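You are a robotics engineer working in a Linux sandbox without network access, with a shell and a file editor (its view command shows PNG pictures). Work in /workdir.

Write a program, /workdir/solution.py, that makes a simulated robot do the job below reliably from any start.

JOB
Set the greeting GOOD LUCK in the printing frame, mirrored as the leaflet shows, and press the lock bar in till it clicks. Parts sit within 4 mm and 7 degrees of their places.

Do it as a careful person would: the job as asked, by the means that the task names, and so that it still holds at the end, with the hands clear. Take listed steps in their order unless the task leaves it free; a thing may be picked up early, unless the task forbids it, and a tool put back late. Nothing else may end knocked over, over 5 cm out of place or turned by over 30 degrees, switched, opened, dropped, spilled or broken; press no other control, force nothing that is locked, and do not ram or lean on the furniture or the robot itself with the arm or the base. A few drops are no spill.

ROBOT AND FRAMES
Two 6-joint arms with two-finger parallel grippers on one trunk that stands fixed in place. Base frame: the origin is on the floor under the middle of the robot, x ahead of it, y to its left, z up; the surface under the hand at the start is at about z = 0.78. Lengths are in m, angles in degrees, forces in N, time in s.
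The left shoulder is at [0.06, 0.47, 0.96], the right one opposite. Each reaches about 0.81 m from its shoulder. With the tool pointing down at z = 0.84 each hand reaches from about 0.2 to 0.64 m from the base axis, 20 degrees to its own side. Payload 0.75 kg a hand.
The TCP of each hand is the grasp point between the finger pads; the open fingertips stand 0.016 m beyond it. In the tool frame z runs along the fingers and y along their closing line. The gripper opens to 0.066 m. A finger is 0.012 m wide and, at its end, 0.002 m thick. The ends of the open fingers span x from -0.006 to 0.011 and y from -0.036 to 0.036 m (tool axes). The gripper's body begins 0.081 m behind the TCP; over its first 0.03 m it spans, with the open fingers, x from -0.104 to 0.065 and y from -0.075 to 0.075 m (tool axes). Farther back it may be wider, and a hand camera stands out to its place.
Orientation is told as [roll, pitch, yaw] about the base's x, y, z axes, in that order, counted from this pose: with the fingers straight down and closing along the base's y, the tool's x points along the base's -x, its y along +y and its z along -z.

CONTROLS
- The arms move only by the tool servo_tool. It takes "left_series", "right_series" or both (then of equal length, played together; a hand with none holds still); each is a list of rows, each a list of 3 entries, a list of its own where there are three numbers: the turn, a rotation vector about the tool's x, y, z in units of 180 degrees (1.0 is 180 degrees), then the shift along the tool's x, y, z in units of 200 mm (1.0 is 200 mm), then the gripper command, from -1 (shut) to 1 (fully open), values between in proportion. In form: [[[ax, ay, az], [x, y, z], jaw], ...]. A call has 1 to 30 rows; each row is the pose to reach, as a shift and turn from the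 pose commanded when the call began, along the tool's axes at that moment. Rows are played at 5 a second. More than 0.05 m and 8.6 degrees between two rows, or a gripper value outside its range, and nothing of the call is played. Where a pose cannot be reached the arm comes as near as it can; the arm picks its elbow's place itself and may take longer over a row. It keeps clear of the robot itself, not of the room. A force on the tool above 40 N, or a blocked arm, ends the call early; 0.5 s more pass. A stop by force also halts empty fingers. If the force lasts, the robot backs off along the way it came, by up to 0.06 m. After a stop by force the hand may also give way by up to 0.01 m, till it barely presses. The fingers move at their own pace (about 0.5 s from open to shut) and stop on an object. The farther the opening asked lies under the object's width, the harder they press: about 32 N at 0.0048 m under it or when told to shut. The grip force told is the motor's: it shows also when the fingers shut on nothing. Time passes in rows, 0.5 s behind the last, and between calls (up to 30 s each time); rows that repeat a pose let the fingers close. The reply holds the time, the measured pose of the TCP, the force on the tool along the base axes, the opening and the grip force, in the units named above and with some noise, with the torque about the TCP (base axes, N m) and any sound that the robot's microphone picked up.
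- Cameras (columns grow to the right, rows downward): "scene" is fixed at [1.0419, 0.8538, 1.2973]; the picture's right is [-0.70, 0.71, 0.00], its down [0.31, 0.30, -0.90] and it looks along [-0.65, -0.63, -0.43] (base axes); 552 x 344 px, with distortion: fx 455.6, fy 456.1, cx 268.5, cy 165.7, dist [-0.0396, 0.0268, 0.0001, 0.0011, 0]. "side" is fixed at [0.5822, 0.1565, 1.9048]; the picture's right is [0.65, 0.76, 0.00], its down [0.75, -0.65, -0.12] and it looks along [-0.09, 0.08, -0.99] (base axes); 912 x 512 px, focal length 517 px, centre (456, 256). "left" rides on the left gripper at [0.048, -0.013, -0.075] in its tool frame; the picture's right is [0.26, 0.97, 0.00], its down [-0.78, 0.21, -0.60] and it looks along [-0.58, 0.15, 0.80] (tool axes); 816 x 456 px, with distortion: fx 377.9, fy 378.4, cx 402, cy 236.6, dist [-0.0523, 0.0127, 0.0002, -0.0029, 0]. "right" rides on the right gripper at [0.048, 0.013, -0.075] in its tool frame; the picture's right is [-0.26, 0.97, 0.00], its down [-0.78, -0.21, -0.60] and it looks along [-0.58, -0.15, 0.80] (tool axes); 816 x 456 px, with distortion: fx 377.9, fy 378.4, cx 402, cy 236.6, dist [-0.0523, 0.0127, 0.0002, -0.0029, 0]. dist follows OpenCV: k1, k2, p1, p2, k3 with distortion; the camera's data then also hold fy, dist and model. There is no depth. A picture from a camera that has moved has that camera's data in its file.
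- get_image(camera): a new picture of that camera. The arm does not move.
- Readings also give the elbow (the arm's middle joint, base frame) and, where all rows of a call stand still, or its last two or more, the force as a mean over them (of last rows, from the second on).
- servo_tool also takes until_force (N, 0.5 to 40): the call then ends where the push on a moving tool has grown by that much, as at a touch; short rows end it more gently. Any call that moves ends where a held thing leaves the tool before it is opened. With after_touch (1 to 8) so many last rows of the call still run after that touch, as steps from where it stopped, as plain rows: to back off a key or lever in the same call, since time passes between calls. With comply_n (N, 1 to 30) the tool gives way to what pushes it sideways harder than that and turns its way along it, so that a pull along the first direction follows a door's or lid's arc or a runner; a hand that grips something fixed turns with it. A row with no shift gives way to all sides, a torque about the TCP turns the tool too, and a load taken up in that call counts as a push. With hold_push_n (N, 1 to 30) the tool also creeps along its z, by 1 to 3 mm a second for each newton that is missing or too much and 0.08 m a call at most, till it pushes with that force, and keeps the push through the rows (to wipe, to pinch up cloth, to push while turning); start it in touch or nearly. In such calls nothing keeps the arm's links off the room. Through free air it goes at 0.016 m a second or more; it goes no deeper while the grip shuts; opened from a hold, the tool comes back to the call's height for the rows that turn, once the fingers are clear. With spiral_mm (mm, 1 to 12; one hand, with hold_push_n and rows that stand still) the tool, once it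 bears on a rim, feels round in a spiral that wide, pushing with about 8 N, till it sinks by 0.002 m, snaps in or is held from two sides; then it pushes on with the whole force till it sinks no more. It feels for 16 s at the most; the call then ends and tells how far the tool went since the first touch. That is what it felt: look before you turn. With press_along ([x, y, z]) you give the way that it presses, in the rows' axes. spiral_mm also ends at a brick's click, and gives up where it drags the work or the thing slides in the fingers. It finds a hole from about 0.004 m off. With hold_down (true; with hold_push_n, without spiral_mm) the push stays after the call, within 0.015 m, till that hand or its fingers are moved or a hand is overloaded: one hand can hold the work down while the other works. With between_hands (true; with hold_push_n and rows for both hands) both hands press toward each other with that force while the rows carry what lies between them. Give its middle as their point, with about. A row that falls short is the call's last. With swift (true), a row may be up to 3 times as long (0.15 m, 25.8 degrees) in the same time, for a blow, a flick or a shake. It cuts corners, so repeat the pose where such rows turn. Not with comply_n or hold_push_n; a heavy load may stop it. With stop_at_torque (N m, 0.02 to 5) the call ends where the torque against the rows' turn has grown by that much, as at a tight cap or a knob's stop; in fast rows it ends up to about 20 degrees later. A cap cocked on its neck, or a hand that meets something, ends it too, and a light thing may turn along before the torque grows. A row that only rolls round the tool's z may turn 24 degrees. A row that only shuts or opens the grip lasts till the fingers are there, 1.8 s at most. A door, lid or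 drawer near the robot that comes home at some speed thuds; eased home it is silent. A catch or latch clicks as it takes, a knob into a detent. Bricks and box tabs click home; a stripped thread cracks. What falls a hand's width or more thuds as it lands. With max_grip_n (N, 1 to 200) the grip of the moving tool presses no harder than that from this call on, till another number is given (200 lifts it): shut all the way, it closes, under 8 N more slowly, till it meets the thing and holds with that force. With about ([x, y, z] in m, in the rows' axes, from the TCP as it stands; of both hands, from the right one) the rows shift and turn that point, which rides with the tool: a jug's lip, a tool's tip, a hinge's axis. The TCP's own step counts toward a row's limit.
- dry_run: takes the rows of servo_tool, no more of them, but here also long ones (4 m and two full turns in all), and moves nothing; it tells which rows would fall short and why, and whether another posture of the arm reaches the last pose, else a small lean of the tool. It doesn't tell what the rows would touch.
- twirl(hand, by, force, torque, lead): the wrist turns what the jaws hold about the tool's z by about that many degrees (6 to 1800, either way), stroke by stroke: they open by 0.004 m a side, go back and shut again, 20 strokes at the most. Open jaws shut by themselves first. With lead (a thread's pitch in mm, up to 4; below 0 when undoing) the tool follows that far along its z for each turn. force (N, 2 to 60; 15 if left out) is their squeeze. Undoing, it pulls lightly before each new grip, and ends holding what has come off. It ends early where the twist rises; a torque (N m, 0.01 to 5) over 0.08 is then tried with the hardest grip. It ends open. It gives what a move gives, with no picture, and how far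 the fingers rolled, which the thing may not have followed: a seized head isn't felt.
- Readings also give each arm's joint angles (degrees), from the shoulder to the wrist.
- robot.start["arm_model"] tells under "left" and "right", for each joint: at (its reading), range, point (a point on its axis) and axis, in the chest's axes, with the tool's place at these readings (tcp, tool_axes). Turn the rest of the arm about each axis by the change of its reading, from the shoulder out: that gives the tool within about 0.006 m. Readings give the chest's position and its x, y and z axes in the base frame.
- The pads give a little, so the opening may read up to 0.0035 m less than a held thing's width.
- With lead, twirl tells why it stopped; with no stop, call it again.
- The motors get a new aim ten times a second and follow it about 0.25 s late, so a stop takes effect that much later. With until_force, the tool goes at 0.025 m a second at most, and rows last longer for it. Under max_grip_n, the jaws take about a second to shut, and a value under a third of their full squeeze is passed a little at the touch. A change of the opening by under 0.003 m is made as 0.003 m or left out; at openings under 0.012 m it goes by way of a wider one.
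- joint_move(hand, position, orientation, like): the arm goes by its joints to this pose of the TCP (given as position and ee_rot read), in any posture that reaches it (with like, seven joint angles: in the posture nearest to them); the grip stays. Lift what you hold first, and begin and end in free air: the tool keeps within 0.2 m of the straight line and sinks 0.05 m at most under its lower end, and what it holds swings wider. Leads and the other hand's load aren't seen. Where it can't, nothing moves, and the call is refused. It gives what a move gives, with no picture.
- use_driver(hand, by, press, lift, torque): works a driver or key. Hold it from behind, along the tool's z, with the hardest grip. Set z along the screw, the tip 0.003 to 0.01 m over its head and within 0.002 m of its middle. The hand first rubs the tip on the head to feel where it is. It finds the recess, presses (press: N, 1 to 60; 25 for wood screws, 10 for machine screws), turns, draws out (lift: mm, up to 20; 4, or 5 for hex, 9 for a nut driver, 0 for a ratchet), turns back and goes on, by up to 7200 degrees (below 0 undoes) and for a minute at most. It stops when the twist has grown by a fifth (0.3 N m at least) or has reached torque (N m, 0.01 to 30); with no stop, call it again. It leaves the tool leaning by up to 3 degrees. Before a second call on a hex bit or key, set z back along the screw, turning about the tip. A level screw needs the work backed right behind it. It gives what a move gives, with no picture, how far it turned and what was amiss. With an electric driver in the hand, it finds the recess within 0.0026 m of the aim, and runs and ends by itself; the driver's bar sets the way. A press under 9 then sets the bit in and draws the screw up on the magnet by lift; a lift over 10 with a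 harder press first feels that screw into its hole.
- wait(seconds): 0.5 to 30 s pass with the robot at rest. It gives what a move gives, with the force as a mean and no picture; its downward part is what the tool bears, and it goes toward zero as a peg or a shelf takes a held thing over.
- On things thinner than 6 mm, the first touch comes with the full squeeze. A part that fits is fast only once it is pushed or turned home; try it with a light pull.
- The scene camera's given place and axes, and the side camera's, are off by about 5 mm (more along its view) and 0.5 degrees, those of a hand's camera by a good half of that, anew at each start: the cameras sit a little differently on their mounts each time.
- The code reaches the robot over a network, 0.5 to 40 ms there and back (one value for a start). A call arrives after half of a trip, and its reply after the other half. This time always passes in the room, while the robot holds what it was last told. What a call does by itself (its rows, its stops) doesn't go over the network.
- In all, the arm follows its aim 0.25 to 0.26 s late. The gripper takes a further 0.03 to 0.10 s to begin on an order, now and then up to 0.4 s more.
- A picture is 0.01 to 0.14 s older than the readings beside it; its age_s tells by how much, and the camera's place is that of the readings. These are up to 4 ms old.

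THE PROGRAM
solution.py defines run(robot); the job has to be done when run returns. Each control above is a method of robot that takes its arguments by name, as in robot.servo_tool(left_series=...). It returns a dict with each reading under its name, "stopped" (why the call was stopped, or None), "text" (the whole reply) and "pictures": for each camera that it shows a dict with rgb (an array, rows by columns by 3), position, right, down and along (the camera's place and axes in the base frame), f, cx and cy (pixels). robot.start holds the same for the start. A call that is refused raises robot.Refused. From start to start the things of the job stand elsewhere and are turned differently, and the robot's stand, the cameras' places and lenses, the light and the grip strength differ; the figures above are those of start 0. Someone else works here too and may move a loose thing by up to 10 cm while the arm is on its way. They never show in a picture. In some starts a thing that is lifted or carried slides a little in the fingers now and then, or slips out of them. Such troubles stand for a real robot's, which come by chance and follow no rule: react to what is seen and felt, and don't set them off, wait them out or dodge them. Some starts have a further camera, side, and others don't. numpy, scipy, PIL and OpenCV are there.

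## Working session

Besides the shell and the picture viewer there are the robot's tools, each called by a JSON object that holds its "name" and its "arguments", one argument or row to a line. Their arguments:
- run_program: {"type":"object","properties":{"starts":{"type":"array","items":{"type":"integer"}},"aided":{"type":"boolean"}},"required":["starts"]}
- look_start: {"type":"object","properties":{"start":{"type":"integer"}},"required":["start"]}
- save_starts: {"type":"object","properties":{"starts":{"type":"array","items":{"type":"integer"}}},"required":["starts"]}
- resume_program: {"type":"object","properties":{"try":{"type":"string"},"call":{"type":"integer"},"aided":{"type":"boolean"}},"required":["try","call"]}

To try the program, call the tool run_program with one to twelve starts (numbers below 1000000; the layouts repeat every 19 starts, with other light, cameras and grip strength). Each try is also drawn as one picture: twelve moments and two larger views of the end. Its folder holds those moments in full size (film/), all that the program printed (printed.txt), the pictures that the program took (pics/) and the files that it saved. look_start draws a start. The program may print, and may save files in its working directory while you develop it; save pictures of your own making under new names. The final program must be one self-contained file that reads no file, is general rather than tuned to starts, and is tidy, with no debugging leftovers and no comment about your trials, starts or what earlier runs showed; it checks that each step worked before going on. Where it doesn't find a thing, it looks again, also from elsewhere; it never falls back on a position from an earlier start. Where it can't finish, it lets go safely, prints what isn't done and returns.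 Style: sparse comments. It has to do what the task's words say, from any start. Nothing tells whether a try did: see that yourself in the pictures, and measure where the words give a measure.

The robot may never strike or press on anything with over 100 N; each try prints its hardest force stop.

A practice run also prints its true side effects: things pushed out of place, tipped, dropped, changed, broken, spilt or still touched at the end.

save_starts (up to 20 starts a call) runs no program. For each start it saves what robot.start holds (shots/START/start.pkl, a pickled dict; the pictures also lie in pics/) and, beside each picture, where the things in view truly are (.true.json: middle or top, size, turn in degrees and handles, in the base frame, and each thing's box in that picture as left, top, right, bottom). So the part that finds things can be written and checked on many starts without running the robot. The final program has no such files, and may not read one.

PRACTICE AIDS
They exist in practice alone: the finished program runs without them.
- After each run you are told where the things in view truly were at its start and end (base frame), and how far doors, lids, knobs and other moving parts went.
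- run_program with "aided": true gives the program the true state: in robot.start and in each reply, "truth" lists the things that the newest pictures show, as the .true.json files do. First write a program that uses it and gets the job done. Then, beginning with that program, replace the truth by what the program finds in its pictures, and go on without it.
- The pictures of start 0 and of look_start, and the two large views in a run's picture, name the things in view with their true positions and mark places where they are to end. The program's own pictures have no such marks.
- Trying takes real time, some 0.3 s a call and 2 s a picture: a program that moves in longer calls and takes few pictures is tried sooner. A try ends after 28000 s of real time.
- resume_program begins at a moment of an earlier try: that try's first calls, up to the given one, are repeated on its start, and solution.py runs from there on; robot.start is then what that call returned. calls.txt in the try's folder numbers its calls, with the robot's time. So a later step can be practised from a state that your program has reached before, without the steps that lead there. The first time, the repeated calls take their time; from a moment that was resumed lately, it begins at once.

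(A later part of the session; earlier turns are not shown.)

{"name": "run_program", "arguments": {
  "starts": [62,60,49,50,51,53,55,56,73],
  "aided": true
}}

```text
start 62: the program ran to its end; ended at 1082 s after 510 calls; force stops 0; side effects: none; picture: runs/019_start62/film.png
truly, at the start (base frame, m): printing frame middle [0.511, -0.089, 0.797], turned -48.0 degrees; letter g block middle [0.585, -0.277, 0.793], turned -80.0 degrees; letter o block middle [0.402, -0.27, 0.801], turned -119.0 degrees; letter o block middle [0.477, 0.06, 0.801], turned -175.0 degrees; letter d block middle [0.572, 0.06, 0.796], turned -119.0 degrees; letter l block middle [0.44, 0.196, 0.801], turned 94.0 degrees; letter u block middle [0.54, 0.115, 0.801], turned 121.0 degrees; letter c block middle [0.58, 0.174, 0.793], turned -109.0 degrees; letter k block middle [0.516, 0.039, 0.801], turned 85.0 degrees; spacer bar middle [0.387, -0.009, 0.797], turned 70.0 degrees; lock bar middle [0.346, -0.123, 0.798], turned -111.0 degrees; letter p block middle [0.515, -0.263, 0.801], turned -88.0 degrees; project board middle [0.447, -0.05, 0.784], turned -90.0 degrees; leaflet middle [0.448, 0.434, 0.913], turned -91.0 degrees; letter q block middle [0.387, 0.103, 0.801], turned -98.0 degrees; letter t block middle [0.451, 0.103, 0.801], turned -83.0 degrees
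truly, at the end (base frame, m): printing frame middle [0.478, -0.108, 0.797], turned -25.0 degrees; letter g block middle [0.521, -0.095, 0.806], turned -25.0 degrees; letter o block middle [0.48, -0.076, 0.806], turned -25.0 degrees; letter o block middle [0.501, -0.086, 0.806], turned 155.0 degrees; letter d block middle [0.46, -0.067, 0.806], turned -25.0 degrees; letter l block middle [0.505, -0.134, 0.806], turned -24.0 degrees; letter u block middle [0.486, -0.124, 0.806], turned -24.0 degrees; letter c block middle [0.465, -0.115, 0.806], turned -25.0 degrees; letter k block middle [0.444, -0.105, 0.806], turned -25.0 degrees; spacer bar middle [0.482, -0.1, 0.802], turned -25.0 degrees; lock bar middle [0.464, -0.139, 0.805], turned -25.0 degrees; leaflet middle [0.448, 0.434, 0.913], turned -91.0 degrees
truly, parts that move: spray button slides from 0 (shut) to 6 (open) mm: -0 at the start, -0 to -0 on the way, -0 at the end
GOOD LUCK is set and the lock has clicked.
cpu 279 calls 511 pics 132 0 []

start 60: the program ran to its end; ended at 866 s after 405 calls; force stops 0; side effects: none; picture: runs/019_start60/film.png
truly, at the start (base frame, m): printing frame middle [0.487, 0.032, 0.797], turned -91.0 degrees; letter g block middle [0.556, -0.056, 0.801], turned 6.0 degrees; letter o block middle [0.342, -0.139, 0.801], turned 102.0 degrees; letter o block middle [0.383, 0.24, 0.801], turned -124.0 degrees; letter d block middle [0.376, -0.02, 0.801], turned -116.0 degrees; letter l block middle [0.318, 0.164, 0.79], turned 143.0 degrees; letter u block middle [0.586, 0.026, 0.792], turned -9.0 degrees; letter c block middle [0.492, 0.247, 0.801], turned -146.0 degrees; letter k block middle [0.384, -0.143, 0.801], turned 168.0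 degrees; spacer bar middle [0.381, 0.096, 0.797], turned -89.0 degrees; lock bar middle [0.433, -0.187, 0.798], turned 166.0 degrees; letter q block middle [0.395, 0.187, 0.801], turned -99.0 degrees; letter t block middle [0.459, 0.185, 0.801], turned -84.0 degrees; project board middle [0.452, 0.033, 0.784], turned -91.0 degrees; letter p block middle [0.516, -0.182, 0.801], turned -89.0 degrees; card offcut middle [0.666, 0.187, 0.783], its own corners [[0.678, 0.231, 0.783], [0.622, 0.175, 0.783], [0.654, 0.143, 0.783], [0.71, 0.2, 0.783]], 100% lying open
truly, at the end (base frame, m): printing frame middle [0.469, 0.065, 0.797], turned -80.0 degrees; letter g block middle [0.504, 0.036, 0.806], turned -80.0 degrees; letter o block middle [0.501, 0.059, 0.806], turned 100.0 degrees; letter o block middle [0.497, 0.082, 0.806], turned 100.0 degrees; letter d block middle [0.493, 0.104, 0.806], turned -80.0 degrees; letter l block middle [0.464, 0.028, 0.806], turned -80.0 degrees; letter u block middle [0.46, 0.049, 0.806], turned -80.0 degrees; letter c block middle [0.456, 0.072, 0.806], turned -80.0 degrees; letter k block middle [0.452, 0.095, 0.806], turned -80.0 degrees; spacer bar middle [0.478, 0.066, 0.802], turned 100.0 degrees; lock bar middle [0.436, 0.06, 0.805], turned 99.0 degrees; leaflet middle [0.457, 0.536, 0.913], turned -94.0 degrees; letter q block middle [0.395, 0.187, 0.801], turned -99.0 degrees; letter t block middle [0.459, 0.185, 0.801], turned -84.0 degrees
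GOOD LUCK is set and the lock has clicked.
cpu 197 calls 406 pics 102 0 []

start 49: the program ran to its end; ended at 603 s after 311 calls; force stops 0; side effects: none; picture: runs/019_start49/film.png
truly, at the start (base frame, m): printing frame middle [0.434, 0.119, 0.797], turned 57.0 degrees; letter g block middle [0.364, -0.004, 0.801], turned -129.0 degrees; letter o block middle [0.362, -0.149, 0.801], turned 152.0 degrees; letter o block middle [0.311, 0.291, 0.801], turned 105.0 degrees; letter d block middle [0.365, -0.085, 0.801], turned 10.0 degrees; letter l block middle [0.323, 0.331, 0.801], turned 170.0 degrees; letter u block middle [0.331, 0.184, 0.801], turned 172.0 degrees; letter c block middle [0.384, 0.317, 0.801], turned 69.0 degrees; letter k block middle [0.455, -0.063, 0.801], turned -27.0 degrees; spacer bar middle [0.279, 0.152, 0.797], turned -89.0 degrees; lock bar middle [0.273, -0.162, 0.798], turned 113.0 degrees; letter q block middle [0.293, 0.243, 0.801], turned -99.0 degrees; letter t block middle [0.357, 0.242, 0.801], turned -84.0 degrees; letter p block middle [0.413, -0.126, 0.801], turned -89.0 degrees; project board middle [0.35, 0.089, 0.784], turned -91.0 degrees; card offcut middle [0.566, 0.237, 0.783], its own corners [[0.578, 0.281, 0.783], [0.522, 0.225, 0.783], [0.554, 0.193, 0.783], [0.61, 0.25, 0.783]], 100% lying open
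truly, at the end (base frame, m): printing frame middle [0.407, 0.132, 0.797], turned 46.0 degrees; letter g block middle [0.409, 0.178, 0.806], turned 46.0 degrees; letter o block middle [0.377, 0.145, 0.806], turned -134.0 degrees; letter o block middle [0.393, 0.161, 0.806], turned 46.0 degrees; letter d block middle [0.362, 0.128, 0.806], turned 46.0 degrees; letter l block middle [0.44, 0.15, 0.806], turned 46.0 degrees; letter u block middle [0.425, 0.134, 0.806], turned 46.0 degrees; letter c block middle [0.409, 0.118, 0.806], turned 46.0 degrees; letter k block middle [0.393, 0.101, 0.806], turned 46.0 degrees; spacer bar middle [0.4, 0.139, 0.802], turned -134.0 degrees; lock bar middle [0.431, 0.109, 0.805], turned -134.0 degrees; letter q block middle [0.293, 0.243, 0.801], turned -99.0 degrees; leaflet middle [0.37, 0.627, 0.913], turned -86.0 degrees; letter t block middle [0.357, 0.242, 0.801], turned -84.0 degrees
truly, parts that move: spray button slides from 0 (shut) to 6 (open) mm: -0 at the start, -0 to -0 on the way, -0 at the end
GOOD LUCK is set and the lock has clicked.
cpu 165 calls 312 pics 76 0 []

start 50: the program ran to its end; ended at 645 s after 313 calls; force stops 0; side effects: none; picture: runs/019_start50/film.png
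truly, at the start (base frame, m): printing frame middle [0.409, 0.054, 0.797], turned -89.0 degrees; letter g block middle [0.401, -0.043, 0.801], turned 137.0 degrees; letter o block middle [0.347, -0.175, 0.801], turned -32.0 degrees; letter o block middle [0.341, -0.058, 0.801], turned -162.0 degrees; letter d block middle [0.307, -0.006, 0.801], turned 6.0 degrees; letter l block middle [0.432, 0.282, 0.801], turned 3.0 degrees; letter u block middle [0.292, 0.225, 0.801], turned -97.0 degrees; letter c block middle [0.485, 0.162, 0.801], turned -9.0 degrees; letter k block middle [0.502, -0.099, 0.801], turned 58.0 degrees; spacer bar middle [0.396, 0.144, 0.797], turned -7.0 degrees; lock bar middle [0.512, 0.072, 0.796], turned -118.0 degrees; letter q block middle [0.333, 0.203, 0.801], turned -97.0 degrees; letter t block middle [0.397, 0.204, 0.801], turned -82.0 degrees; project board middle [0.396, 0.051, 0.784], turned -89.0 degrees; letter p block middle [0.467, -0.161, 0.801], turned -87.0 degrees; card offcut middle [0.616, 0.187, 0.783], its own corners [[0.628, 0.231, 0.783], [0.572, 0.175, 0.783], [0.604, 0.143, 0.783], [0.66, 0.2, 0.783]], 100% lying open
truly, at the end (base frame, m): printing frame middle [0.411, 0.052, 0.797], turned -89.0 degrees; letter g block middle [0.442, 0.018, 0.806], turned -89.0 degrees; letter o block middle [0.441, 0.064, 0.806], turned 91.0 degrees; letter o block middle [0.441, 0.041, 0.806], turned -89.0 degrees; letter d block middle [0.441, 0.086, 0.806], turned -89.0 degrees; letter l block middle [0.4, 0.016, 0.806], turned -89.0 degrees; letter u block middle [0.4, 0.037, 0.806], turned -89.0 degrees; letter c block middle [0.4, 0.06, 0.806], turned -89.0 degrees; letter k block middle [0.399, 0.084, 0.806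], turned -89.0 degrees; spacer bar middle [0.421, 0.052, 0.802], turned -89.0 degrees; lock bar middle [0.377, 0.051, 0.805], turned 91.0 degrees; leaflet middle [0.395, 0.537, 0.913], turned -93.0 degrees; letter q block middle [0.333, 0.202, 0.801], turned -97.0 degrees; letter t block middle [0.397, 0.203, 0.801], turned -82.0 degrees
GOOD LUCK is set and the lock has clicked.
cpu 156 calls 314 pics 77 0 []

start 51: the program ran to its end; ended at 881 s after 439 calls; force stops 0; side effects: none; picture: runs/019_start51/film.png
truly, at the start (base frame, m): printing frame middle [0.382, 0.043, 0.797], turned -91.0 degrees; letter g block middle [0.308, -0.155, 0.801], turned 24.0 degrees; letter o block middle [0.477, -0.086, 0.793], turned 59.0 degrees; letter o block middle [0.489, 0.133, 0.793], turned -85.0 degrees; letter d block middle [0.264, -0.174, 0.801], turned -72.0 degrees; letter l block middle [0.305, 0.292, 0.801], turned -96.0 degrees; letter u block middle [0.485, 0.263, 0.793], turned 101.0 degrees; letter c block middle [0.244, 0.267, 0.801], turned 96.0 degrees; letter k block middle [0.421, 0.15, 0.801], turned -91.0 degrees; spacer bar middle [0.317, 0.134, 0.797], turned 13.0 degrees; lock bar middle [0.278, -0.015, 0.798], turned -118.0 degrees; letter t block middle [0.354, 0.196, 0.801], turned -84.0 degrees; letter q block middle [0.29, 0.198, 0.801], turned -99.0 degrees; letter p block middle [0.411, -0.171, 0.801], turned -89.0 degrees; ink pad lid middle [0.59, 0.268, 0.8], turned 73.0 degrees; project board middle [0.347, 0.044, 0.784], turned -91.0 degrees
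truly, at the end (base frame, m): printing frame middle [0.384, 0.041, 0.797], turned -91.0 degrees; letter g block middle [0.413, 0.007, 0.806], turned -91.0 degrees; letter o block middle [0.414, 0.029, 0.806], turned 89.0 degrees; letter o block middle [0.414, 0.052, 0.806], turned 89.0 degrees; letter d block middle [0.415, 0.075, 0.806], turned -91.0 degrees; letter l block middle [0.372, 0.006, 0.806], turned -91.0 degrees; letter u block middle [0.372, 0.027, 0.806], turned -91.0 degrees; letter c block middle [0.373, 0.05, 0.806], turned -91.0 degrees; letter k block middle [0.373, 0.074, 0.806], turned -91.0 degrees; spacer bar middle [0.393, 0.041, 0.802], turned 89.0 degrees; lock bar middle [0.35, 0.042, 0.805], turned 89.0 degrees; leaflet middle [0.34, 0.565, 0.913], turned -92.0 degrees; letter q block middle [0.29, 0.198, 0.801], turned -99.0 degrees; letter t block middle [0.354, 0.196, 0.801], turned -84.0 degrees; letter p block middle [0.411, -0.171, 0.801], turned -89.0 degrees
GOOD LUCK is set and the lock has clicked.
cpu 205 calls 440 pics 110 0 []

start 53: the program ran to its end; ended at 698 s after 356 calls; force stops 0; side effects: none; picture: runs/019_start53/film.png
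truly, at the start (base frame, m): printing frame middle [0.502, 0.028, 0.797], turned 92.0 degrees; letter g block middle [0.453, -0.082, 0.801], turned -52.0 degrees; letter o block middle [0.308, -0.2, 0.801], turned 7.0 degrees; letter o block middle [0.506, 0.132, 0.801], turned -60.0 degrees; letter d block middle [0.534, -0.195, 0.793], turned 101.0 degrees; letter l block middle [0.43, 0.245, 0.801], turned 122.0 degrees; letter u block middle [0.336, 0.066, 0.801], turned -108.0 degrees; letter c block middle [0.388, 0.088, 0.801], turned -22.0 degrees; letter k block middle [0.511, -0.121, 0.801], turned 116.0 degrees; spacer bar middle [0.302, 0.222, 0.797], turned 91.0 degrees; lock bar middle [0.478, 0.201, 0.798], turned 167.0 degrees; letter q block middle [0.34, 0.19, 0.801], turned -97.0 degrees; letter t block middle [0.404, 0.191, 0.801], turned -82.0 degrees; project board middle [0.402, 0.038, 0.784], turned -89.0 degrees; letter p block middle [0.473, -0.174, 0.801], turned -87.0 degrees; card offcut middle [0.616, 0.187, 0.783], its own corners [[0.628, 0.231, 0.783], [0.572, 0.175, 0.783], [0.604, 0.143, 0.783], [0.66, 0.2, 0.783]], 100% lying open
truly, at the end (base frame, m): printing frame middle [0.462, 0.042, 0.797], turned 83.0 degrees; letter g block middle [0.436, 0.08, 0.806], turned 83.0 degrees; letter o block middle [0.43, 0.035, 0.806], turned -97.0 degrees; letter o block middle [0.433, 0.057, 0.806], turned -97.0 degrees; letter d block middle [0.428, 0.013, 0.806], turned 83.0 degrees; letter l block middle [0.477, 0.076, 0.806], turned 83.0 degrees; letter u block middle [0.475, 0.055, 0.806], turned 83.0 degrees; letter c block middle [0.472, 0.033, 0.806], turned 83.0 degrees; letter k block middle [0.469, 0.009, 0.806],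 turned 83.0 degrees; spacer bar middle [0.452, 0.044, 0.802], turned -97.0 degrees; lock bar middle [0.495, 0.038, 0.805], turned 83.0 degrees; leaflet middle [0.411, 0.529, 0.913], turned -85.0 degrees; letter q block middle [0.34, 0.191, 0.801], turned -97.0 degrees; letter t block middle [0.404, 0.191, 0.801], turned -82.0 degrees
GOOD LUCK is set and the lock has clicked.
cpu 162 calls 357 pics 87 0 []

start 55: the program ran to its end; ended at 806 s after 391 calls; force stops 0; side effects: none; picture: runs/019_start55/film.png
truly, at the start (base frame, m): printing frame middle [0.43, -0.059, 0.797], turned -89.0 degrees; letter g block middle [0.304, -0.208, 0.801], turned -78.0 degrees; letter o block middle [0.481, -0.148, 0.801], turned -155.0 degrees; letter o block middle [0.518, 0.189, 0.791], turned 89.0 degrees; letter d block middle [0.427, 0.053, 0.801], turned 1.0 degrees; letter l block middle [0.473, 0.142, 0.801], turned -173.0 degrees; letter u block middle [0.367, 0.029, 0.801], turned 51.0 degrees; letter c block middle [0.49, 0.098, 0.801], turned -104.0 degrees; letter k block middle [0.512, 0.048, 0.798], turned 140.0 degrees; spacer bar middle [0.322, 0.0, 0.797], turned -87.0 degrees; lock bar middle [0.401, -0.186, 0.798], turned 37.0 degrees; letter q block middle [0.332, 0.091, 0.801], turned -97.0 degrees; letter t block middle [0.396, 0.093, 0.801], turned -82.0 degrees; letter p block middle [0.468, -0.272, 0.801], turned -87.0 degrees; project board middle [0.395, -0.06, 0.784], turned -89.0 degrees; card offcut middle [0.616, 0.087, 0.783], its own corners [[0.628, 0.131, 0.783], [0.572, 0.075, 0.783], [0.604, 0.043, 0.783], [0.66, 0.1, 0.783]], 100% lying open
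truly, at the end (base frame, m): printing frame middle [0.431, -0.06, 0.797], turned -89.0 degrees; letter g block middle [0.462, -0.094, 0.806], turned -89.0 degrees; letter o block middle [0.461, -0.071, 0.806], turned 91.0 degrees; letter o block middle [0.461, -0.048, 0.806], turned 91.0 degrees; letter d block middle [0.46, -0.025, 0.806], turned -89.0 degrees; letter l block middle [0.42, -0.096, 0.806], turned -89.0 degrees; letter u block middle [0.42, -0.074, 0.806], turned -89.0 degrees; letter c block middle [0.419, -0.052, 0.806], turned -89.0 degrees; letter k block middle [0.419, -0.028, 0.806], turned -89.0 degrees; spacer bar middle [0.44, -0.06, 0.802], turned -89.0 degrees; lock bar middle [0.397, -0.061, 0.805], turned 91.0 degrees; leaflet middle [0.416, 0.462, 0.913], turned -87.0 degrees; letter p block middle [0.468, -0.272, 0.801], turned -87.0 degrees
GOOD LUCK is set and the lock has clicked.
cpu 214 calls 392 pics 95 0 []

start 56: the simulator could not run this start; take another

start 73: the program ran to its end; ended at 829 s after 389 calls; force stops 0; side effects: none; picture: runs/019_start73/film.png
truly, at the start (base frame, m): printing frame middle [0.482, 0.032, 0.797], turned -91.0 degrees; letter g block middle [0.466, 0.15, 0.801], turned -41.0 degrees; letter o block middle [0.486, -0.071, 0.801], turned 35.0 degrees; letter o block middle [0.518, 0.143, 0.797], turned -47.0 degrees; letter d block middle [0.344, -0.025, 0.801], turned 29.0 degrees; letter l block middle [0.297, 0.289, 0.801], turned -37.0 degrees; letter u block middle [0.537, 0.251, 0.793], turned 60.0 degrees; letter c block middle [0.303, 0.137, 0.801], turned 180.0 degrees; letter k block middle [0.338, 0.037, 0.801], turned 114.0 degrees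; spacer bar middle [0.387, -0.021, 0.797], turned -96.0 degrees; lock bar middle [0.533, -0.168, 0.791], turned -99.0 degrees; letter q block middle [0.338, 0.201, 0.801], turned -99.0 degrees; letter t block middle [0.402, 0.2, 0.801], turned -84.0 degrees; project board middle [0.395, 0.047, 0.784], turned -91.0 degrees; letter p block middle [0.459, -0.167, 0.801], turned -89.0 degrees; card offcut middle [0.616, 0.187, 0.783], its own corners [[0.628, 0.231, 0.783], [0.572, 0.175, 0.783], [0.604, 0.143, 0.783], [0.66, 0.2, 0.783]], 100% lying open
truly, at the end (base frame, m): printing frame middle [0.458, 0.052, 0.797], turned -68.0 degrees; letter g block middle [0.499, 0.032, 0.806], turned -68.0 degrees; letter o block middle [0.49, 0.053, 0.806], turned 112.0 degrees; letter o block middle [0.481, 0.074, 0.806], turned -68.0 degrees; letter d block middle [0.473, 0.095, 0.806], turned -68.0 degrees; letter l block middle [0.461, 0.015, 0.806], turned -68.0 degrees; letter u block middle [0.453, 0.035, 0.806], turned -68.0 degrees; letter c block middle [0.444, 0.056, 0.806], turned -68.0 degrees; letter k block middle [0.435, 0.078, 0.806], turned -68.0 degrees; spacer bar middle [0.467, 0.055, 0.802], turned -68.0 degrees; lock bar middle [0.427, 0.039, 0.805], turned -68.0 degrees; leaflet middle [0.411, 0.584, 0.913], turned -83.0 degrees; letter q block middle [0.338, 0.201, 0.801], turned -99.0 degrees; letter t block middle [0.402, 0.2, 0.801], turned -84.0 degrees
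truly, parts that move: spray button slides from 0 (shut) to 6 (open) mm: -0 at the start, -0 to -0 on the way, -0 at the end
GOOD LUCK is set and the lock has clicked.
cpu 200 calls 390 pics 98 3 ['the O is not where it was', 'the right arm fell short']
```

```bash
cd /workdir/dev; grep -B7 -A2 "TROUBLE" ../runs/019_start73/trace.txt | grep -v "STEP\|grip" | sed 's/look [0-9.]*s drift \[[^]]*\]/L/; s/  */ /g; s/\[ /[/g; s/\. / /g; s/\.\]/]/g' | cut -c1-200; ls ../runs/019_start73 ../runs/019_start73/film | head -60 | tr '\n' ' '
```

```text
 106 233 line 32 uv [-0.2 0.1 -0.7 0 0.1 0.2] F [1 -0 -4]
 108 234 L | G [-0.4 -0 0.1 0.1 0 -0.1] s0.99/76 | slot [-0.9 -0.4 0.1 0 0.1 -0.1]
 108 234 plan 0.8s O right axis 1 lean 8 -> 8 [485.8 -71.5 799.4] -> [313.4 -42 799.4] stage
 111 245 L | O [-0 0 0 -0 -0 -0] s0.05/93
 111 245 TROUBLE the O is not where it was
 111 245 RECOVER [[485.8 -71.5 799.4]]
 112 248 line 35 [-0.5 0.6 -0.8 -0 0.2 0.5] F [1 2 -4]
 124 287 TROUBLE the right arm fell short
 124 287 RECOVER []
 125 288 line 0 [0.8 -1.1 -1.8 -0.1 0 -0.1] F [2 2 2]
 126 288 plan 0.9s O right axis 1 lean 8 -> 8 [485.8 -71.5 799.4] -> [313.4 -42 799.4] stage
 128 293 L | O [0 0 0 -0 -0 -0] s0.05/93
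 128 293 TROUBLE the O is not where it was
 128 293 RECOVER [[485.8 -71.5 799.4]]
 129 296 line 37 [-1.9 0.2 -0.7 -0 0.2 0.3] F [1 2 -4]
../runs/019_start73: calls.txt film film.png log.pkl pics printed.txt solution.py state_108.pkl state_126.pkl state_142.pkl state_156.pkl state_176.pkl state_194.pkl state_213.pkl state_231.pkl state_242.pkl state_259.pkl state_271.pkl state_285.pkl state_301.pkl state_319.pkl state_336.pkl state_355.pkl state_63.pkl state_75.pkl state_89.pkl trace.txt  ../runs/019_start73/film: 00_0s.png 01_32s.png 02_64s.png 03_93s.png 04_125s.png 05_199s.png 06_255s.png 07_321s.png 08_423s.png 09_555s.png 10_683s.png 11_829s.png 
```

View /workdir/runs/019_start62/film.png

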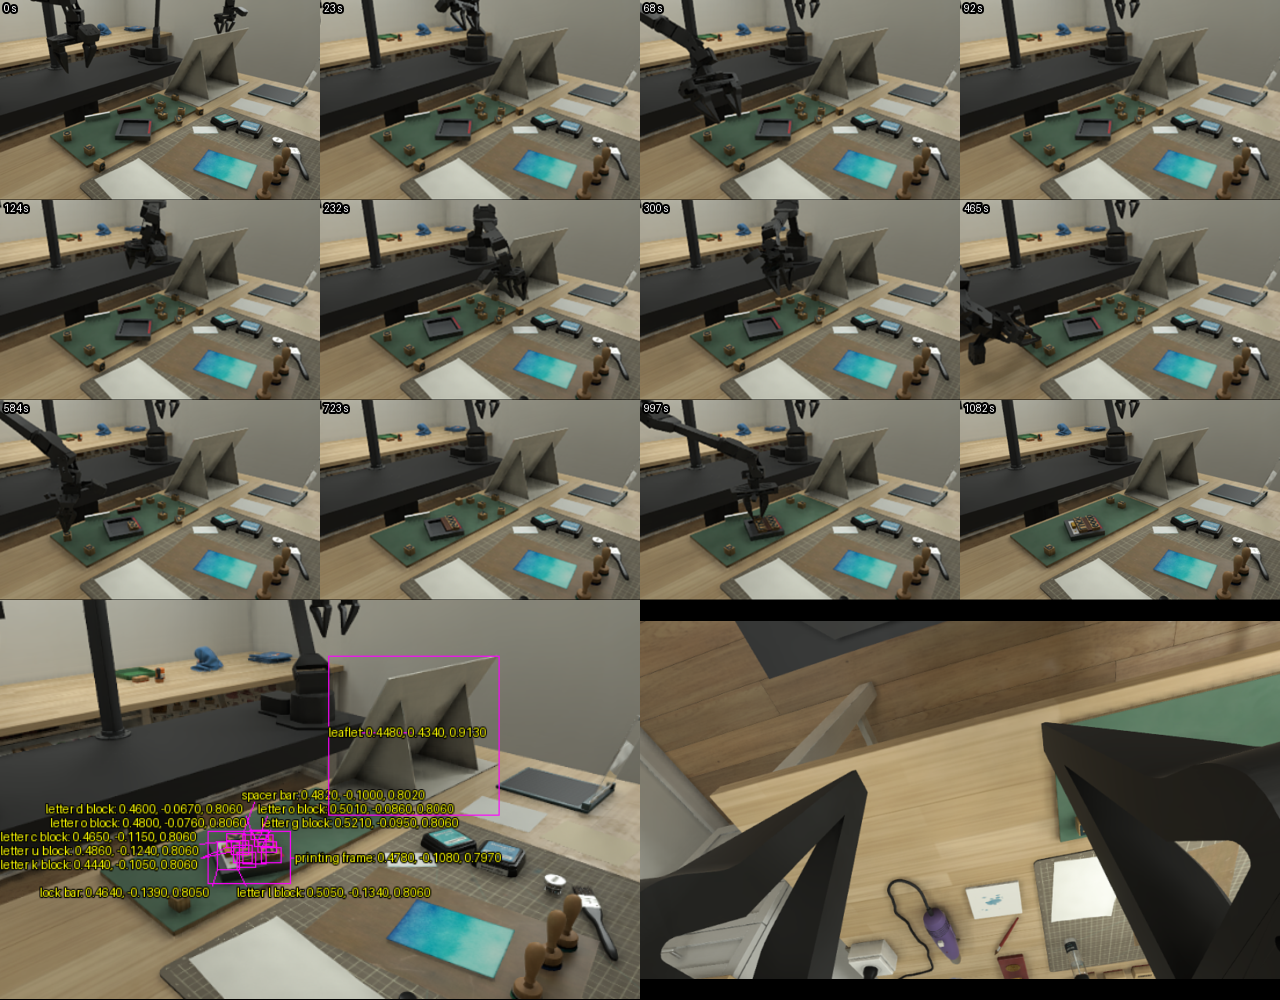

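```bash
cd /workdir; ls; cat build.sh; wc -l src/*
```

```text
__pycache__
build.sh
dev
dump.py
dump2.py
pics
runs
shots
solution.py
src
start0
#!/bin/bash
# usage: build.sh [final | extra files]
cd /workdir
cat src/[0-9]*.py > dev/sol.py
if [ "$1" = final ]; then cp dev/sol.py solution.py; else cat dev/sol.py "$@" dev/hook.py > solution.py; fi
python3 -m py_compile solution.py && wc -l solution.py
   124 src/1_geom.py
   198 src/2_shapes.py
   284 src/3_arm.py
   322 src/4_vision.py
   340 src/5_find.py
   127 src/6_plan.py
   240 src/7_shop.py
   439 src/8_job.py
  2074 total
```

```bash
cd /workdir; cat src/8_job.py
```

```text
# ---------------------------------------------------------------- the job

class Job(Workshop):
    """Moves the parts into the frame."""

    def __init__(self, robot):
        super().__init__(robot)
        self.unchecked = []
        self.searched = []
        self.sweeps = 0
        self.frame_home = self.frame_goal = None
        self.frame_limit = 4

    def stages(self, body, level):
        """Free poses on the board: none, upright ones, those on the side that it lies on, on any side."""
        if level == 0:
            return np.zeros((0, 4, 4))
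        board, frame = self.find('board'), self.find('frame')
        sides = sorted(transposed(FACES[1:3 if body.name in ('lock', 'spacer') else 5]),
                       key=lambda side: -side[2] @ body.at[2, :3])
        things = self.boxes(body, board)[1 + len(STAND):] + (frame.boxes(self.frame_goal) if frame else [])
        return free_poses(body, board, things, np.array([AXES, *sides][:(1, 2, 5)[level - 1]]))

    def costs(self, body, poses, holds, openings, ignored=()):
        hands = poses[:, None] @ holds
        costs = np.array([effort(arm, hands, openings, self.boxes(body, *ignored)) for arm in self.arms])
        costs += 100 * np.abs(origin(holds)[:, 1]) * (body.name == 'lock')
        for failed in self.failed:
            costs += 2 * ((length(hands[..., :2, 3] - failed[:2, 3]) < 15 * MM)
                          & (np.abs(hands[..., :3, 1] @ failed[:3, 1]) > 0.9) & (hands[..., :3, 2] @ failed[:3, 2] > 0.95))
        return costs

    def slot_costs(self, slot, frame_at, hands, openings):
        """Only near-upright grasps, with the camera high and the fingers off the neighbours, fit a slot."""
        lock, pitch = SLOTS[slot][0] == 'lock', np.arccos(np.clip(-hands[:, 2, 2], -1, 1))
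        poses = slot_poses(slot)[:, None] @ hands
        fits = np.tile((np.abs(hands[:, 0 if lock else 1, 1]) > 0.99) & (pitch < 31 * DEG) & (hands[:, 2, 0] > -0.2),
                       (len(poses), 1))
        if lock:
            row = (pose(place=SLOTS[slot - 1][1] * [0, 1, 1]), np.r_[POCKET[0], BLOCK_DEPTH, BLOCK_HEIGHT + RELIEF] / 2)
            points, radii = hand_balls(KNOB[0])
            fits[fits] = clearance(apply(poses[fits], points), radii, [row]) > 0.2 * MM
        way, grasp = np.nonzero(fits)
        poses = shifted(frame_at[..., None, :, :] @ poses[fits], 5 * MM * Z)
        costs = np.full((2, *frame_at.shape[:-2], *fits.shape), np.inf)
        costs[..., way, grasp] = [effort(arm, poses, openings[grasp], self.boxes(*self.bodies))
                                  + (pitch[grasp] / (30 * DEG)) ** 2 for arm in self.arms]
        return costs

    def plan(self, body, hands, openings, slot=None):
        """The next move on the way to the slot or, with no slot, to stand upright on the board."""
        frame, best = self.find('frame'), (np.inf,)
        goals = self.stages(body, 1) if slot is None else frame.at @ slot_poses(slot)
        costs = self.costs(body, body.at[None], hands, openings)
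        if np.isinf(costs).all() or not len(goals):
            return None
        costs = np.concatenate([costs, self.costs(body, goals, hands, openings) if slot is None
                                else self.slot_costs(slot, frame.at, hands, openings)], 1)
        for level in (0, 2, 3) if slot is None else range(4):
            stages = self.stages(body, level)
            detours = (length(origin(stages) - body.centre) + length(origin(stages) - frame.centre))[:, None] / 2
            found = first_move(np.concatenate([costs, self.costs(body, stages, hands, openings) + detours], 1), len(goals))
            if found[0] < best[0]:
                best = (*found, np.concatenate([body.at[None], goals, stages]))
            if best[0] < (level + 2) * MOVE_COST + 1:
                break
        if len(best) == 1:
            return None
        _, arm, grasp, end, poses = best
        return self.arms[arm], hands[grasp], openings[grasp], poses[end], slot is not None and end <= len(goals)

    def grasp(self, arm, body, hold, opening):
        """Closes the fingers on a body, and gives its pose in the hand."""
        arm.jaw = FULL_OPENING
        self.travel(arm, above(body.at @ hold, HOVER))
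        self.look(arm, body)
        goal = body.at @ hold
        self.failed.append(goal)
        if arm.room(goal[None], opening - 2 * MM, self.boxes(body))[0] < 0:
            raise Trouble(f'the {body.name} is not free for that grasp', body.centre)
        arm.jaw = opening
        arm.settle(above(goal, 18 * MM), 1.6 * MM)
        arm.settle(goal, tries=2)
        arm.grip(0)
        offset = origin(inverse(arm.hand()) @ goal)
        if not 0.38 * opening < arm.opening < opening - 3.5 * MM or length(offset) > 5 * MM:
            raise Trouble(f'the grasp of the {body.name} failed', body.centre)
        self.failed.pop()
        return shifted(inverse(hold), offset * [1, 0, 1])

    def let_go(self, arm, goal, play=JAW_PLAY):
        body, arm.load = arm.load, None
        body.expect(goal, LOOSE)
        self.bodies.append(body)
        arm.release(play)

    def put(self, arm, goal):
        body, hand = arm.load, goal @ inverse(arm.held)
        self.travel(arm, shifted(hand, HOVER * Z))
        sure = self.look(arm)
        low = apply(goal, body.hull)[:, 2].min() - apply(hand, arm.cargo())[:, 2].min()
        hand = shifted(hand, (max(low, -MM) + (0.7 if sure else 4) * MM) * Z)
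        arm.line(shifted(hand, 8 * MM * Z))
        arm.settle(hand, 2 * MM, 2)
        self.let_go(arm, shifted(goal, (origin(arm.hand() @ arm.held) - origin(goal)) * [1, 1, 0]))
        if body.name == 'block':
            self.inspect(body)
        else:
            self.look(arm, body)

    def inspect(self, block):
        side = max(axes(block.at).T, key=lambda axis: abs(axis[0]))
        self.scan(block.centre, 40 * MM, np.arctan(side[1] / side[0]))

    def slot_error(self, body, slot):
        errors = step_between(slot_poses(slot), inverse(self.find('frame').at) @ body.at)
        return np.abs(errors[length(errors[:, 3:]).argmin()])

    def seated(self):
        """The parts that stand in the frame in the right order, near enough to be pushed home."""
        result = []
        for slot, (name, _) in enumerate(SLOTS):
            limit = np.r_[7 * MM, 18 * MM if name == 'spacer' else 9 * MM, 2.5 * MM, 6 * DEG, 6 * DEG, 15 * DEG]
            fitting = [body for body in self.contents() if body.name == name and (self.slot_error(body, slot) < limit).all()]
            if not fitting or (name == 'lock' and not any(arm.heard_click for arm in self.arms)):
                break
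            result.append(fitting[0])
        return result

    def entry(self, slot):
        """Where in the frame a part can come down clear of its neighbours."""
        frame, (name, home) = self.find('frame'), SLOTS[slot]
        half, place = SHAPES[name].half, home[:2].copy()
        for body, (_, other) in zip(self.seated(), SLOTS):
            points = apply(inverse(frame.at) @ body.at, body.hull)
            k = int(abs(other[1] - home[1]) > 5 * MM)
            points = points[np.abs(points[:, 1 - k] - home[1 - k]) < half[1 - k] + 10 * MM]
            place[k] = np.min(points[:, k] - half[k], initial=place[k])
        return place - np.array([2.5, 10.5 if name == 'spacer' else 2.5]) * MM

    def note_push(self, slot, lag):
        """The parts before a slot can't lag behind their places by more than its part does."""
        frame = self.find('frame')
        for body, (_, home) in zip(self.seated(), SLOTS[:slot]):
            k = int(abs(home[1] - SLOTS[slot][1][1]) > 5 * MM)
            body.at = shifted(body.at, max((home - lag - origin(inverse(frame.at) @ body.at))[k], 0) * frame.at[:3, k])

    def insert(self, arm, slot, goal):
        """Lowers the load beside its neighbours and pushes it against them; a bar enters one end first."""
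        body, frame, (name, home) = arm.load, self.find('frame'), SLOTS[slot]
        turned, bar = axes(inverse(frame.at) @ goal), name in ('spacer', 'lock')

        def hand(u, v, height, dip=0.0):
            return frame.at @ pose(about(Y, dip) @ turned, (u, v, home[2] + height)) @ inverse(arm.held)

        high, rim = BLOCK_HEIGHT + RELIEF + 4 * MM, POCKET[2] + 3 * MM
        self.travel(arm, hand(*self.entry(slot), high + 9 * MM))
        for _ in range(3):
            if not self.look(arm, frame) or arm.leeway(arm.joints(hand(*home[:2], 0))) < -3 * DEG:
                raise Trouble(f'the {name} has slipped in the fingers', frame.centre)
            (u, v), (end_u, end_v) = self.entry(slot), home[:2] + PUSH
            arm.settle(hand(u, v, high), MM)
            if name == 'spacer':
                end_v, depth = v, 1.5 * MM
            elif name == 'lock':
                arm.line(hand(u, v, rim))
                v, depth = end_v, 2 * MM
                arm.line(hand(u, v, rim), pace=3 * MM)
            else:
                solid = [box for other in (frame, *self.contents()) for box in other.boxes()]
                depths = np.arange(1, 7.6, 0.5) * MM
                gaps = arm.room(np.array([hand(*home[:2], depth) for depth in depths]), arm.opening + 5 * MM, solid)
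                depth = depths[np.argmax(gaps > min(3 * MM, gaps.max() - 0.2 * MM))]
            if bar:
                arm.line(hand(u, v, rim + 3 * MM, DIP), hand(u, v, POCKET[2], DIP), pace=4 * MM)
                arm.line(hand(end_u + 0.8 * MM, v, POCKET[2], DIP), hand(end_u + 0.8 * MM, v, 5.5 * MM),
                         hand(end_u, v, depth), pace=3 * MM)
            elif u - body.half[0] < 2 * MM - POCKET[0] / 2:
                arm.line(hand(u, v, rim))
                arm.line(hand(end_u, v, rim), hand(end_u, v, depth), pace=3 * MM)
            else:
                arm.line(hand(u, v, depth), pace=5 * MM)
            if not self.look(arm):
                raise Trouble(f'the {name} has slipped in the fingers', frame.centre)
            sole = apply(inverse(frame.at) @ body.at, body.hull * [1, 1, 0] - home[2] * Z)
            if sole[:, 2].max() < POCKET[2] - 1.5 * MM:
                break
            arm.rise(high)
        else:
            raise Trouble(f'the {name} does not enter the frame', frame.centre)
        if name == 'lock':
            self.press(arm)
        elif not bar:
            arm.line(hand(*home[:2] + PUSH, depth + max(depth - sole[:, 2].mean(), 0)), pace=3 * MM)
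        place = np.minimum(origin(inverse(frame.at) @ arm.hand() @ arm.held), home)
        self.note_push(slot, home - place)
        self.let_go(arm, frame.at @ pose(turned, np.r_[place[:2], home[2]]), 3 * MM)
        self.look(arm, body)
        if name == 'lock' and not arm.heard_click:
            raise Trouble('the lock has not clicked', frame.centre)

    def press(self, arm):
        """Bears down on the lock, harder and harder, till it clicks."""
        up, q = self.find('frame').at[:3, 2], arm.q
        for force in range(10, 50, 4):
            arm.push(q, -force * up)
            if arm.heard_click or arm.reply[arm.name + '_force'] @ up > 34.5:
                break
        arm.push(arm.q, 0 * up)

    def close_up(self, spacer):
        """Straddles the first row and the spacer, and draws them together."""
        frame, span = self.find('frame'), BLOCK_DEPTH + SPACER[1]
        angles = grid((6, 3, 0), np.arange(-30, 31, 7.5), (0, 180)) * DEG
        turns = about(X, angles[:, 0]) @ about(Y, angles[:, 1]) @ about(Z, angles[:, 2]) @ DOWN
        height = POCKET[2] + 2.2 * MM + 5 * MM * np.abs(np.sin(angles[:, 1])) - span / 2 * np.sin(angles[:, 0])
        hands = frame.at @ pose(turns, (POCKET[1] - span) / 2 * Y + height[:, None] * Z)
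        boxes = self.boxes(frame, *self.contents())
        costs = np.array([effort(arm, hands, FULL_OPENING, boxes) + (arm is not self.active) - 10 * angles[:, 0]
                          + 0.2 * np.abs(arm.joints(hands)[:, 5] - arm.q[5]) for arm in self.arms])
        which, best = np.unravel_index(costs.argmin(), costs.shape)
        if np.isinf(costs.min()):
            raise Trouble('the spacer is out of reach')
        arm, local = self.arms[which], inverse(frame.at) @ hands[best]
        arm.jaw = FULL_OPENING
        self.travel(arm, shifted(hands[best], HOVER * Z))
        self.look(arm, spacer)
        edge = apply(inverse(frame.at) @ spacer.at, spacer.hull)[:, 1].min()
        aside = min(edge - 3 * MM + FULL_OPENING / 2 - local[1, 3], 0) * Y
        arm.settle(frame.at @ shifted(local, 18 * MM * Z + aside))
        arm.settle(frame.at @ shifted(local, aside), MM, 2)
        arm.grip(span + 12 * MM)
        arm.settle(frame.at @ shifted(local, 0.5 * MM * Y), MM, 2)
        arm.grip(span - 0.5 * MM)
        arm.release(6 * MM)
        self.note_push(SPACER_SLOT, 0 * Z)
        spacer.at = min(frame.at @ slot_poses(SPACER_SLOT), key=lambda at: -at[:3, 0] @ spacer.at[:3, 0])
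        self.look(arm, spacer)

    def in_the_way(self, body):
        """The loose parts that keep the fingers from a body."""
        kept = [body, *self.seated()]
        near = sorted((other for other in self.bodies if other.name in (*PARTS, 'block') and other not in kept
                       and length(other.centre - body.centre) < 0.1), key=lambda other: length(other.centre - body.centre))
        for count in range(len(near) + 1):
            if np.isfinite(self.costs(body, body.at[None], *grasps(body), near[:count])).any():
                return near[:count][::-1]
        return []

    def move(self, candidates, slot=None):
        """Moves one of the candidates on or, if none can be grasped, a part that is in the way."""
        def bodies():
            yield from candidates
            yield from self.in_the_way(candidates[0])

        for choice in (grasps, makeshift_grasps):
            for body in bodies():
                if body.name == 'block':
                    faces = FACES[np.abs(FACES[:, :, 2] @ body.at[2, :3]) < 0.75]
                    body.relabel(np.round(max(faces, key=lambda face: face[:, 2] @ body.at[0, :3])))
                planned = self.plan(body, *choice(body), slot if body in candidates else None)
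                if planned:
                    arm, hold, opening, goal, arrives = planned
                    arm.held, arm.load = self.grasp(arm, body, hold, opening), body
                    self.bodies.remove(body)
                    arm.rise(HOVER)
                    return self.insert(arm, slot, goal) if arrives else self.put(arm, goal)
        raise Trouble(f'there is no way to move the {candidates[0].name}', candidates[0].centre)

    def frame_costs(self, poses, first_slot):
        """How hard the frame is to fill at these poses; infinite where it would tip or is out of reach."""
        spots = apply(inverse(self.find('board').at) @ poses, np.array([0 * Z, SLOTS[-1][1]]))
        inside = ((BOARD[:2] / 2 - np.abs(spots[..., :2])).min(-1) - [13 * MM, 7 * MM]).min(-1)
        costs = np.where(inside > 0, 6 * np.exp(-np.abs(inside) / (6 * MM)), np.inf)
        for slot in (0, 3, 4, 5, 8, 9):
            some = np.isfinite(costs)
            if slot >= first_slot and some.any():
                holds = grasps(Body(SLOTS[slot][0], np.eye(4)))
                costs[some] += self.slot_costs(slot, poses[some], *holds).min((0, 2, 3))
        return costs

    def shift_frame(self, first_slot):
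        """Draws the frame a little way to where it stands firm and within reach."""
        frame, board, contents = self.find('frame'), self.find('board'), self.contents()
        steps = grid(*[np.arange(-44, 45, 5.5) * MM] * 2, np.arange(-24, 25, 12) * DEG)
        steps = steps[length(steps[:, :2]) < 45 * MM]
        floor = board.centre[2] + BOARD[2] / 2 + FRAME[2] - POCKET[2]
        poses = pose(about(Z, heading(self.frame_home) + steps[:, 2]),
                     np.c_[origin(self.frame_home)[:2] + steps[:, :2], np.full(len(steps), floor)])
        swept = np.hstack([apply(nudged(frame.at, share * step_between(frame.at, poses)), frame.hull) for share in (0.5, 1)])
        others = [body for body in self.bodies if body not in (frame, board, *contents)]
        loose = np.array([body.name in (*PARTS, 'block') for body in others])
        gaps = np.array([clearance(swept, 0, body.boxes()) for body in others]).reshape(-1, len(poses))
        touched = gaps < np.where(loose, 10 * MM, 3 * MM)[:, None]
        tolls = np.where(loose, MOVE_COST, 1000) @ touched
        costs = self.frame_costs(poses, first_slot) + tolls + 20 * length(steps * [1, 1, 0.06])
        if costs.min() > min(1000, self.frame_costs(frame.at[None], first_slot)[0] - 1):
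            if np.isfinite(self.frame_limit):
                self.frame_limit = np.inf
                return None
            raise Trouble('there is no good place for the frame', frame.centre)
        goal = self.frame_goal = poses[costs.argmin()]
        if tolls[costs.argmin()]:
            return self.move([body for body, hit in zip(others, touched[:, costs.argmin()]) if hit])
        holds, openings = grasps(frame)
        costs = (self.costs(frame, frame.at[None], holds, openings) + self.costs(frame, goal[None], holds, openings, contents))[:, 0]
        which, best = np.unravel_index(costs.argmin(), costs.shape)
        if np.isinf(costs.min()):
            raise Trouble('the frame cannot be grasped', frame.centre)
        arm, self.frame_goal, self.frame_limit = self.arms[which], None, np.inf
        held = self.grasp(arm, frame, holds[best], openings[best])
        arm.line(shifted(goal, 1.5 * MM * Z) @ inverse(held), pace=4 * MM)
        arm.settle(goal @ inverse(held), tries=2)
        for body in (*contents, frame):
            body.at = goal @ inverse(frame.at) @ body.at
        arm.release(JAW_PLAY)
        self.look(arm, frame)

    def search(self, name):
        """Looks for a part among the unread blocks, which it brings into view, or all over the table."""
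        def unread(place, reach):
            return min((body for body in self.bodies if body.name == 'block' and length(body.centre - place) < reach
                        and sum(length(body.centre - spot) < 15 * MM for spot in self.searched) <= self.sweeps),
                       key=lambda body: length((body.centre - place) * [1, 0.4, 1]), default=None)

        board = self.find('board')
        block = unread(board.centre, 1) if name in LETTERS else None
        if block:
            self.inspect(block)
            again = unread(block.centre, 15 * MM)
            self.searched.append(block.centre)
            if again:
                self.move([again])
                self.searched.pop()
        elif self.hints and name in LETTERS:
            self.scan(self.hints.pop(0), 40 * MM)
        elif self.sweeps < 4:
            self.sweeps += 1
            self.take_stock(self.sweep(), board.centre + 0.02 * X, (0.5, 0.8))
        else:
            raise Trouble(f'the {name} is not to be seen')

    def step(self):
        """Does the next thing that is to be done."""
        frame, seated = self.find('frame'), self.seated()
        if frame is None:
            return self.search('frame')
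        if self.frame_home is None or length(frame.centre - origin(self.frame_home)) > 0.06:
            self.frame_home = frame.at
        slot = len(seated)
        name = SLOTS[slot][0]
        strays = [body for body in self.contents() if body not in seated]
        parts = [body for body in strays or self.bodies if body.name == name and body not in seated]
        if strays and parts != strays:
            self.move(sorted(strays, key=lambda body: -body.centre[2]))
            self.scan(frame.centre, 0.07)
        elif self.frame_costs(frame.at[None], slot)[0] >= self.frame_limit:
            self.shift_frame(slot)
        elif slot == SPACER_SLOT + 1 and self.slot_error(seated[-1], SPACER_SLOT)[[1, 5]] @ [1, 0.045] > 3.5 * MM:
            self.close_up(seated[-1])
        elif parts:
            self.move(sorted(parts, key=lambda body: -body.at[2, 2]), slot)
        else:
            self.search(name)

    def free_hand(self):
        """Brings the working hand up into free air, and finds out whether it still holds its load."""
        arm = self.active
        if arm.load and arm.opening < 6 * MM:
            arm.load = None
        if not arm.load and arm.jaw < FULL_OPENING:
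            arm.grip(min(max(arm.jaw, arm.opening + 5 * MM), FULL_OPENING))
        arm.rise(np.clip(TABLE_HEIGHT + 0.09 - arm.hand()[2, 3], 0, 0.07))
        arm.jump(arm.q)

    def set_aside(self, arm):
        body, hold = arm.load, inverse(arm.held)[None]
        body.at = arm.hand() @ arm.held
        poses = self.stages(body, 3)
        costs = self.costs(body, poses, hold, arm.opening + JAW_PLAY)[self.arms.index(arm), :, 0]
        if not np.isfinite(costs).any():
            raise Trouble(f'there is no place for the {body.name}')
        self.put(arm, poses[(costs + 3 * length(origin(poses) - body.centre)).argmin()])

    def set_down(self, arm):
        arm.rise(TABLE_HEIGHT + BOARD[2] + 2 * MM - apply(arm.hand(), arm.cargo())[:, 2].min())
        self.let_go(arm, arm.hand() @ arm.held)

    def recover(self):
        if self.active:
            self.free_hand()
            if self.active.load:
                self.set_aside(self.active)
        while self.unchecked and self.bodies:
            board = self.find('board')
            reach = BOARD / 2 - [30 * MM, 10 * MM, 0]
            self.scan(np.clip(self.unchecked.pop(), board.centre - reach, board.centre + reach + 0.06 * X), 0.12)

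    def work(self):
        troubles, upset = 0, False
        for _ in range(80):
            try:
                if upset:
                    self.recover()
                    upset = False
                if len(self.bodies) < 2:
                    self.survey()
                if len(self.seated()) == len(SLOTS) or troubles > 14:
                    break
                self.step()
            except (Trouble, self.robot.Refused) as error:
                print(f'Trouble: {error}')
                troubles, upset = troubles + 1, True
                if getattr(error, 'place', None) is not None:
                    self.unchecked.append(error.place)
                if troubles > 17:
                    break

    def finish(self):
        """Puts down what is still held, clears the hands away and tells what is not done."""
        for rid in (self.set_aside, self.set_aside, self.set_down) if self.active else ():
            try:
                self.free_hand()
                if self.active.load:
                    rid(self.active)
                self.park(self.active)
                break
            except (Trouble, self.robot.Refused) as error:
                print(f'Trouble: {error}')
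        left = [name for name, _ in SLOTS[len(self.seated()):]]
        print(f"Not set in the frame: {', '.join(left)}." if left else 'GOOD LUCK is set and the lock has clicked.')


def run(robot):
    job = Job(robot)
    job.work()
    job.finish()
```

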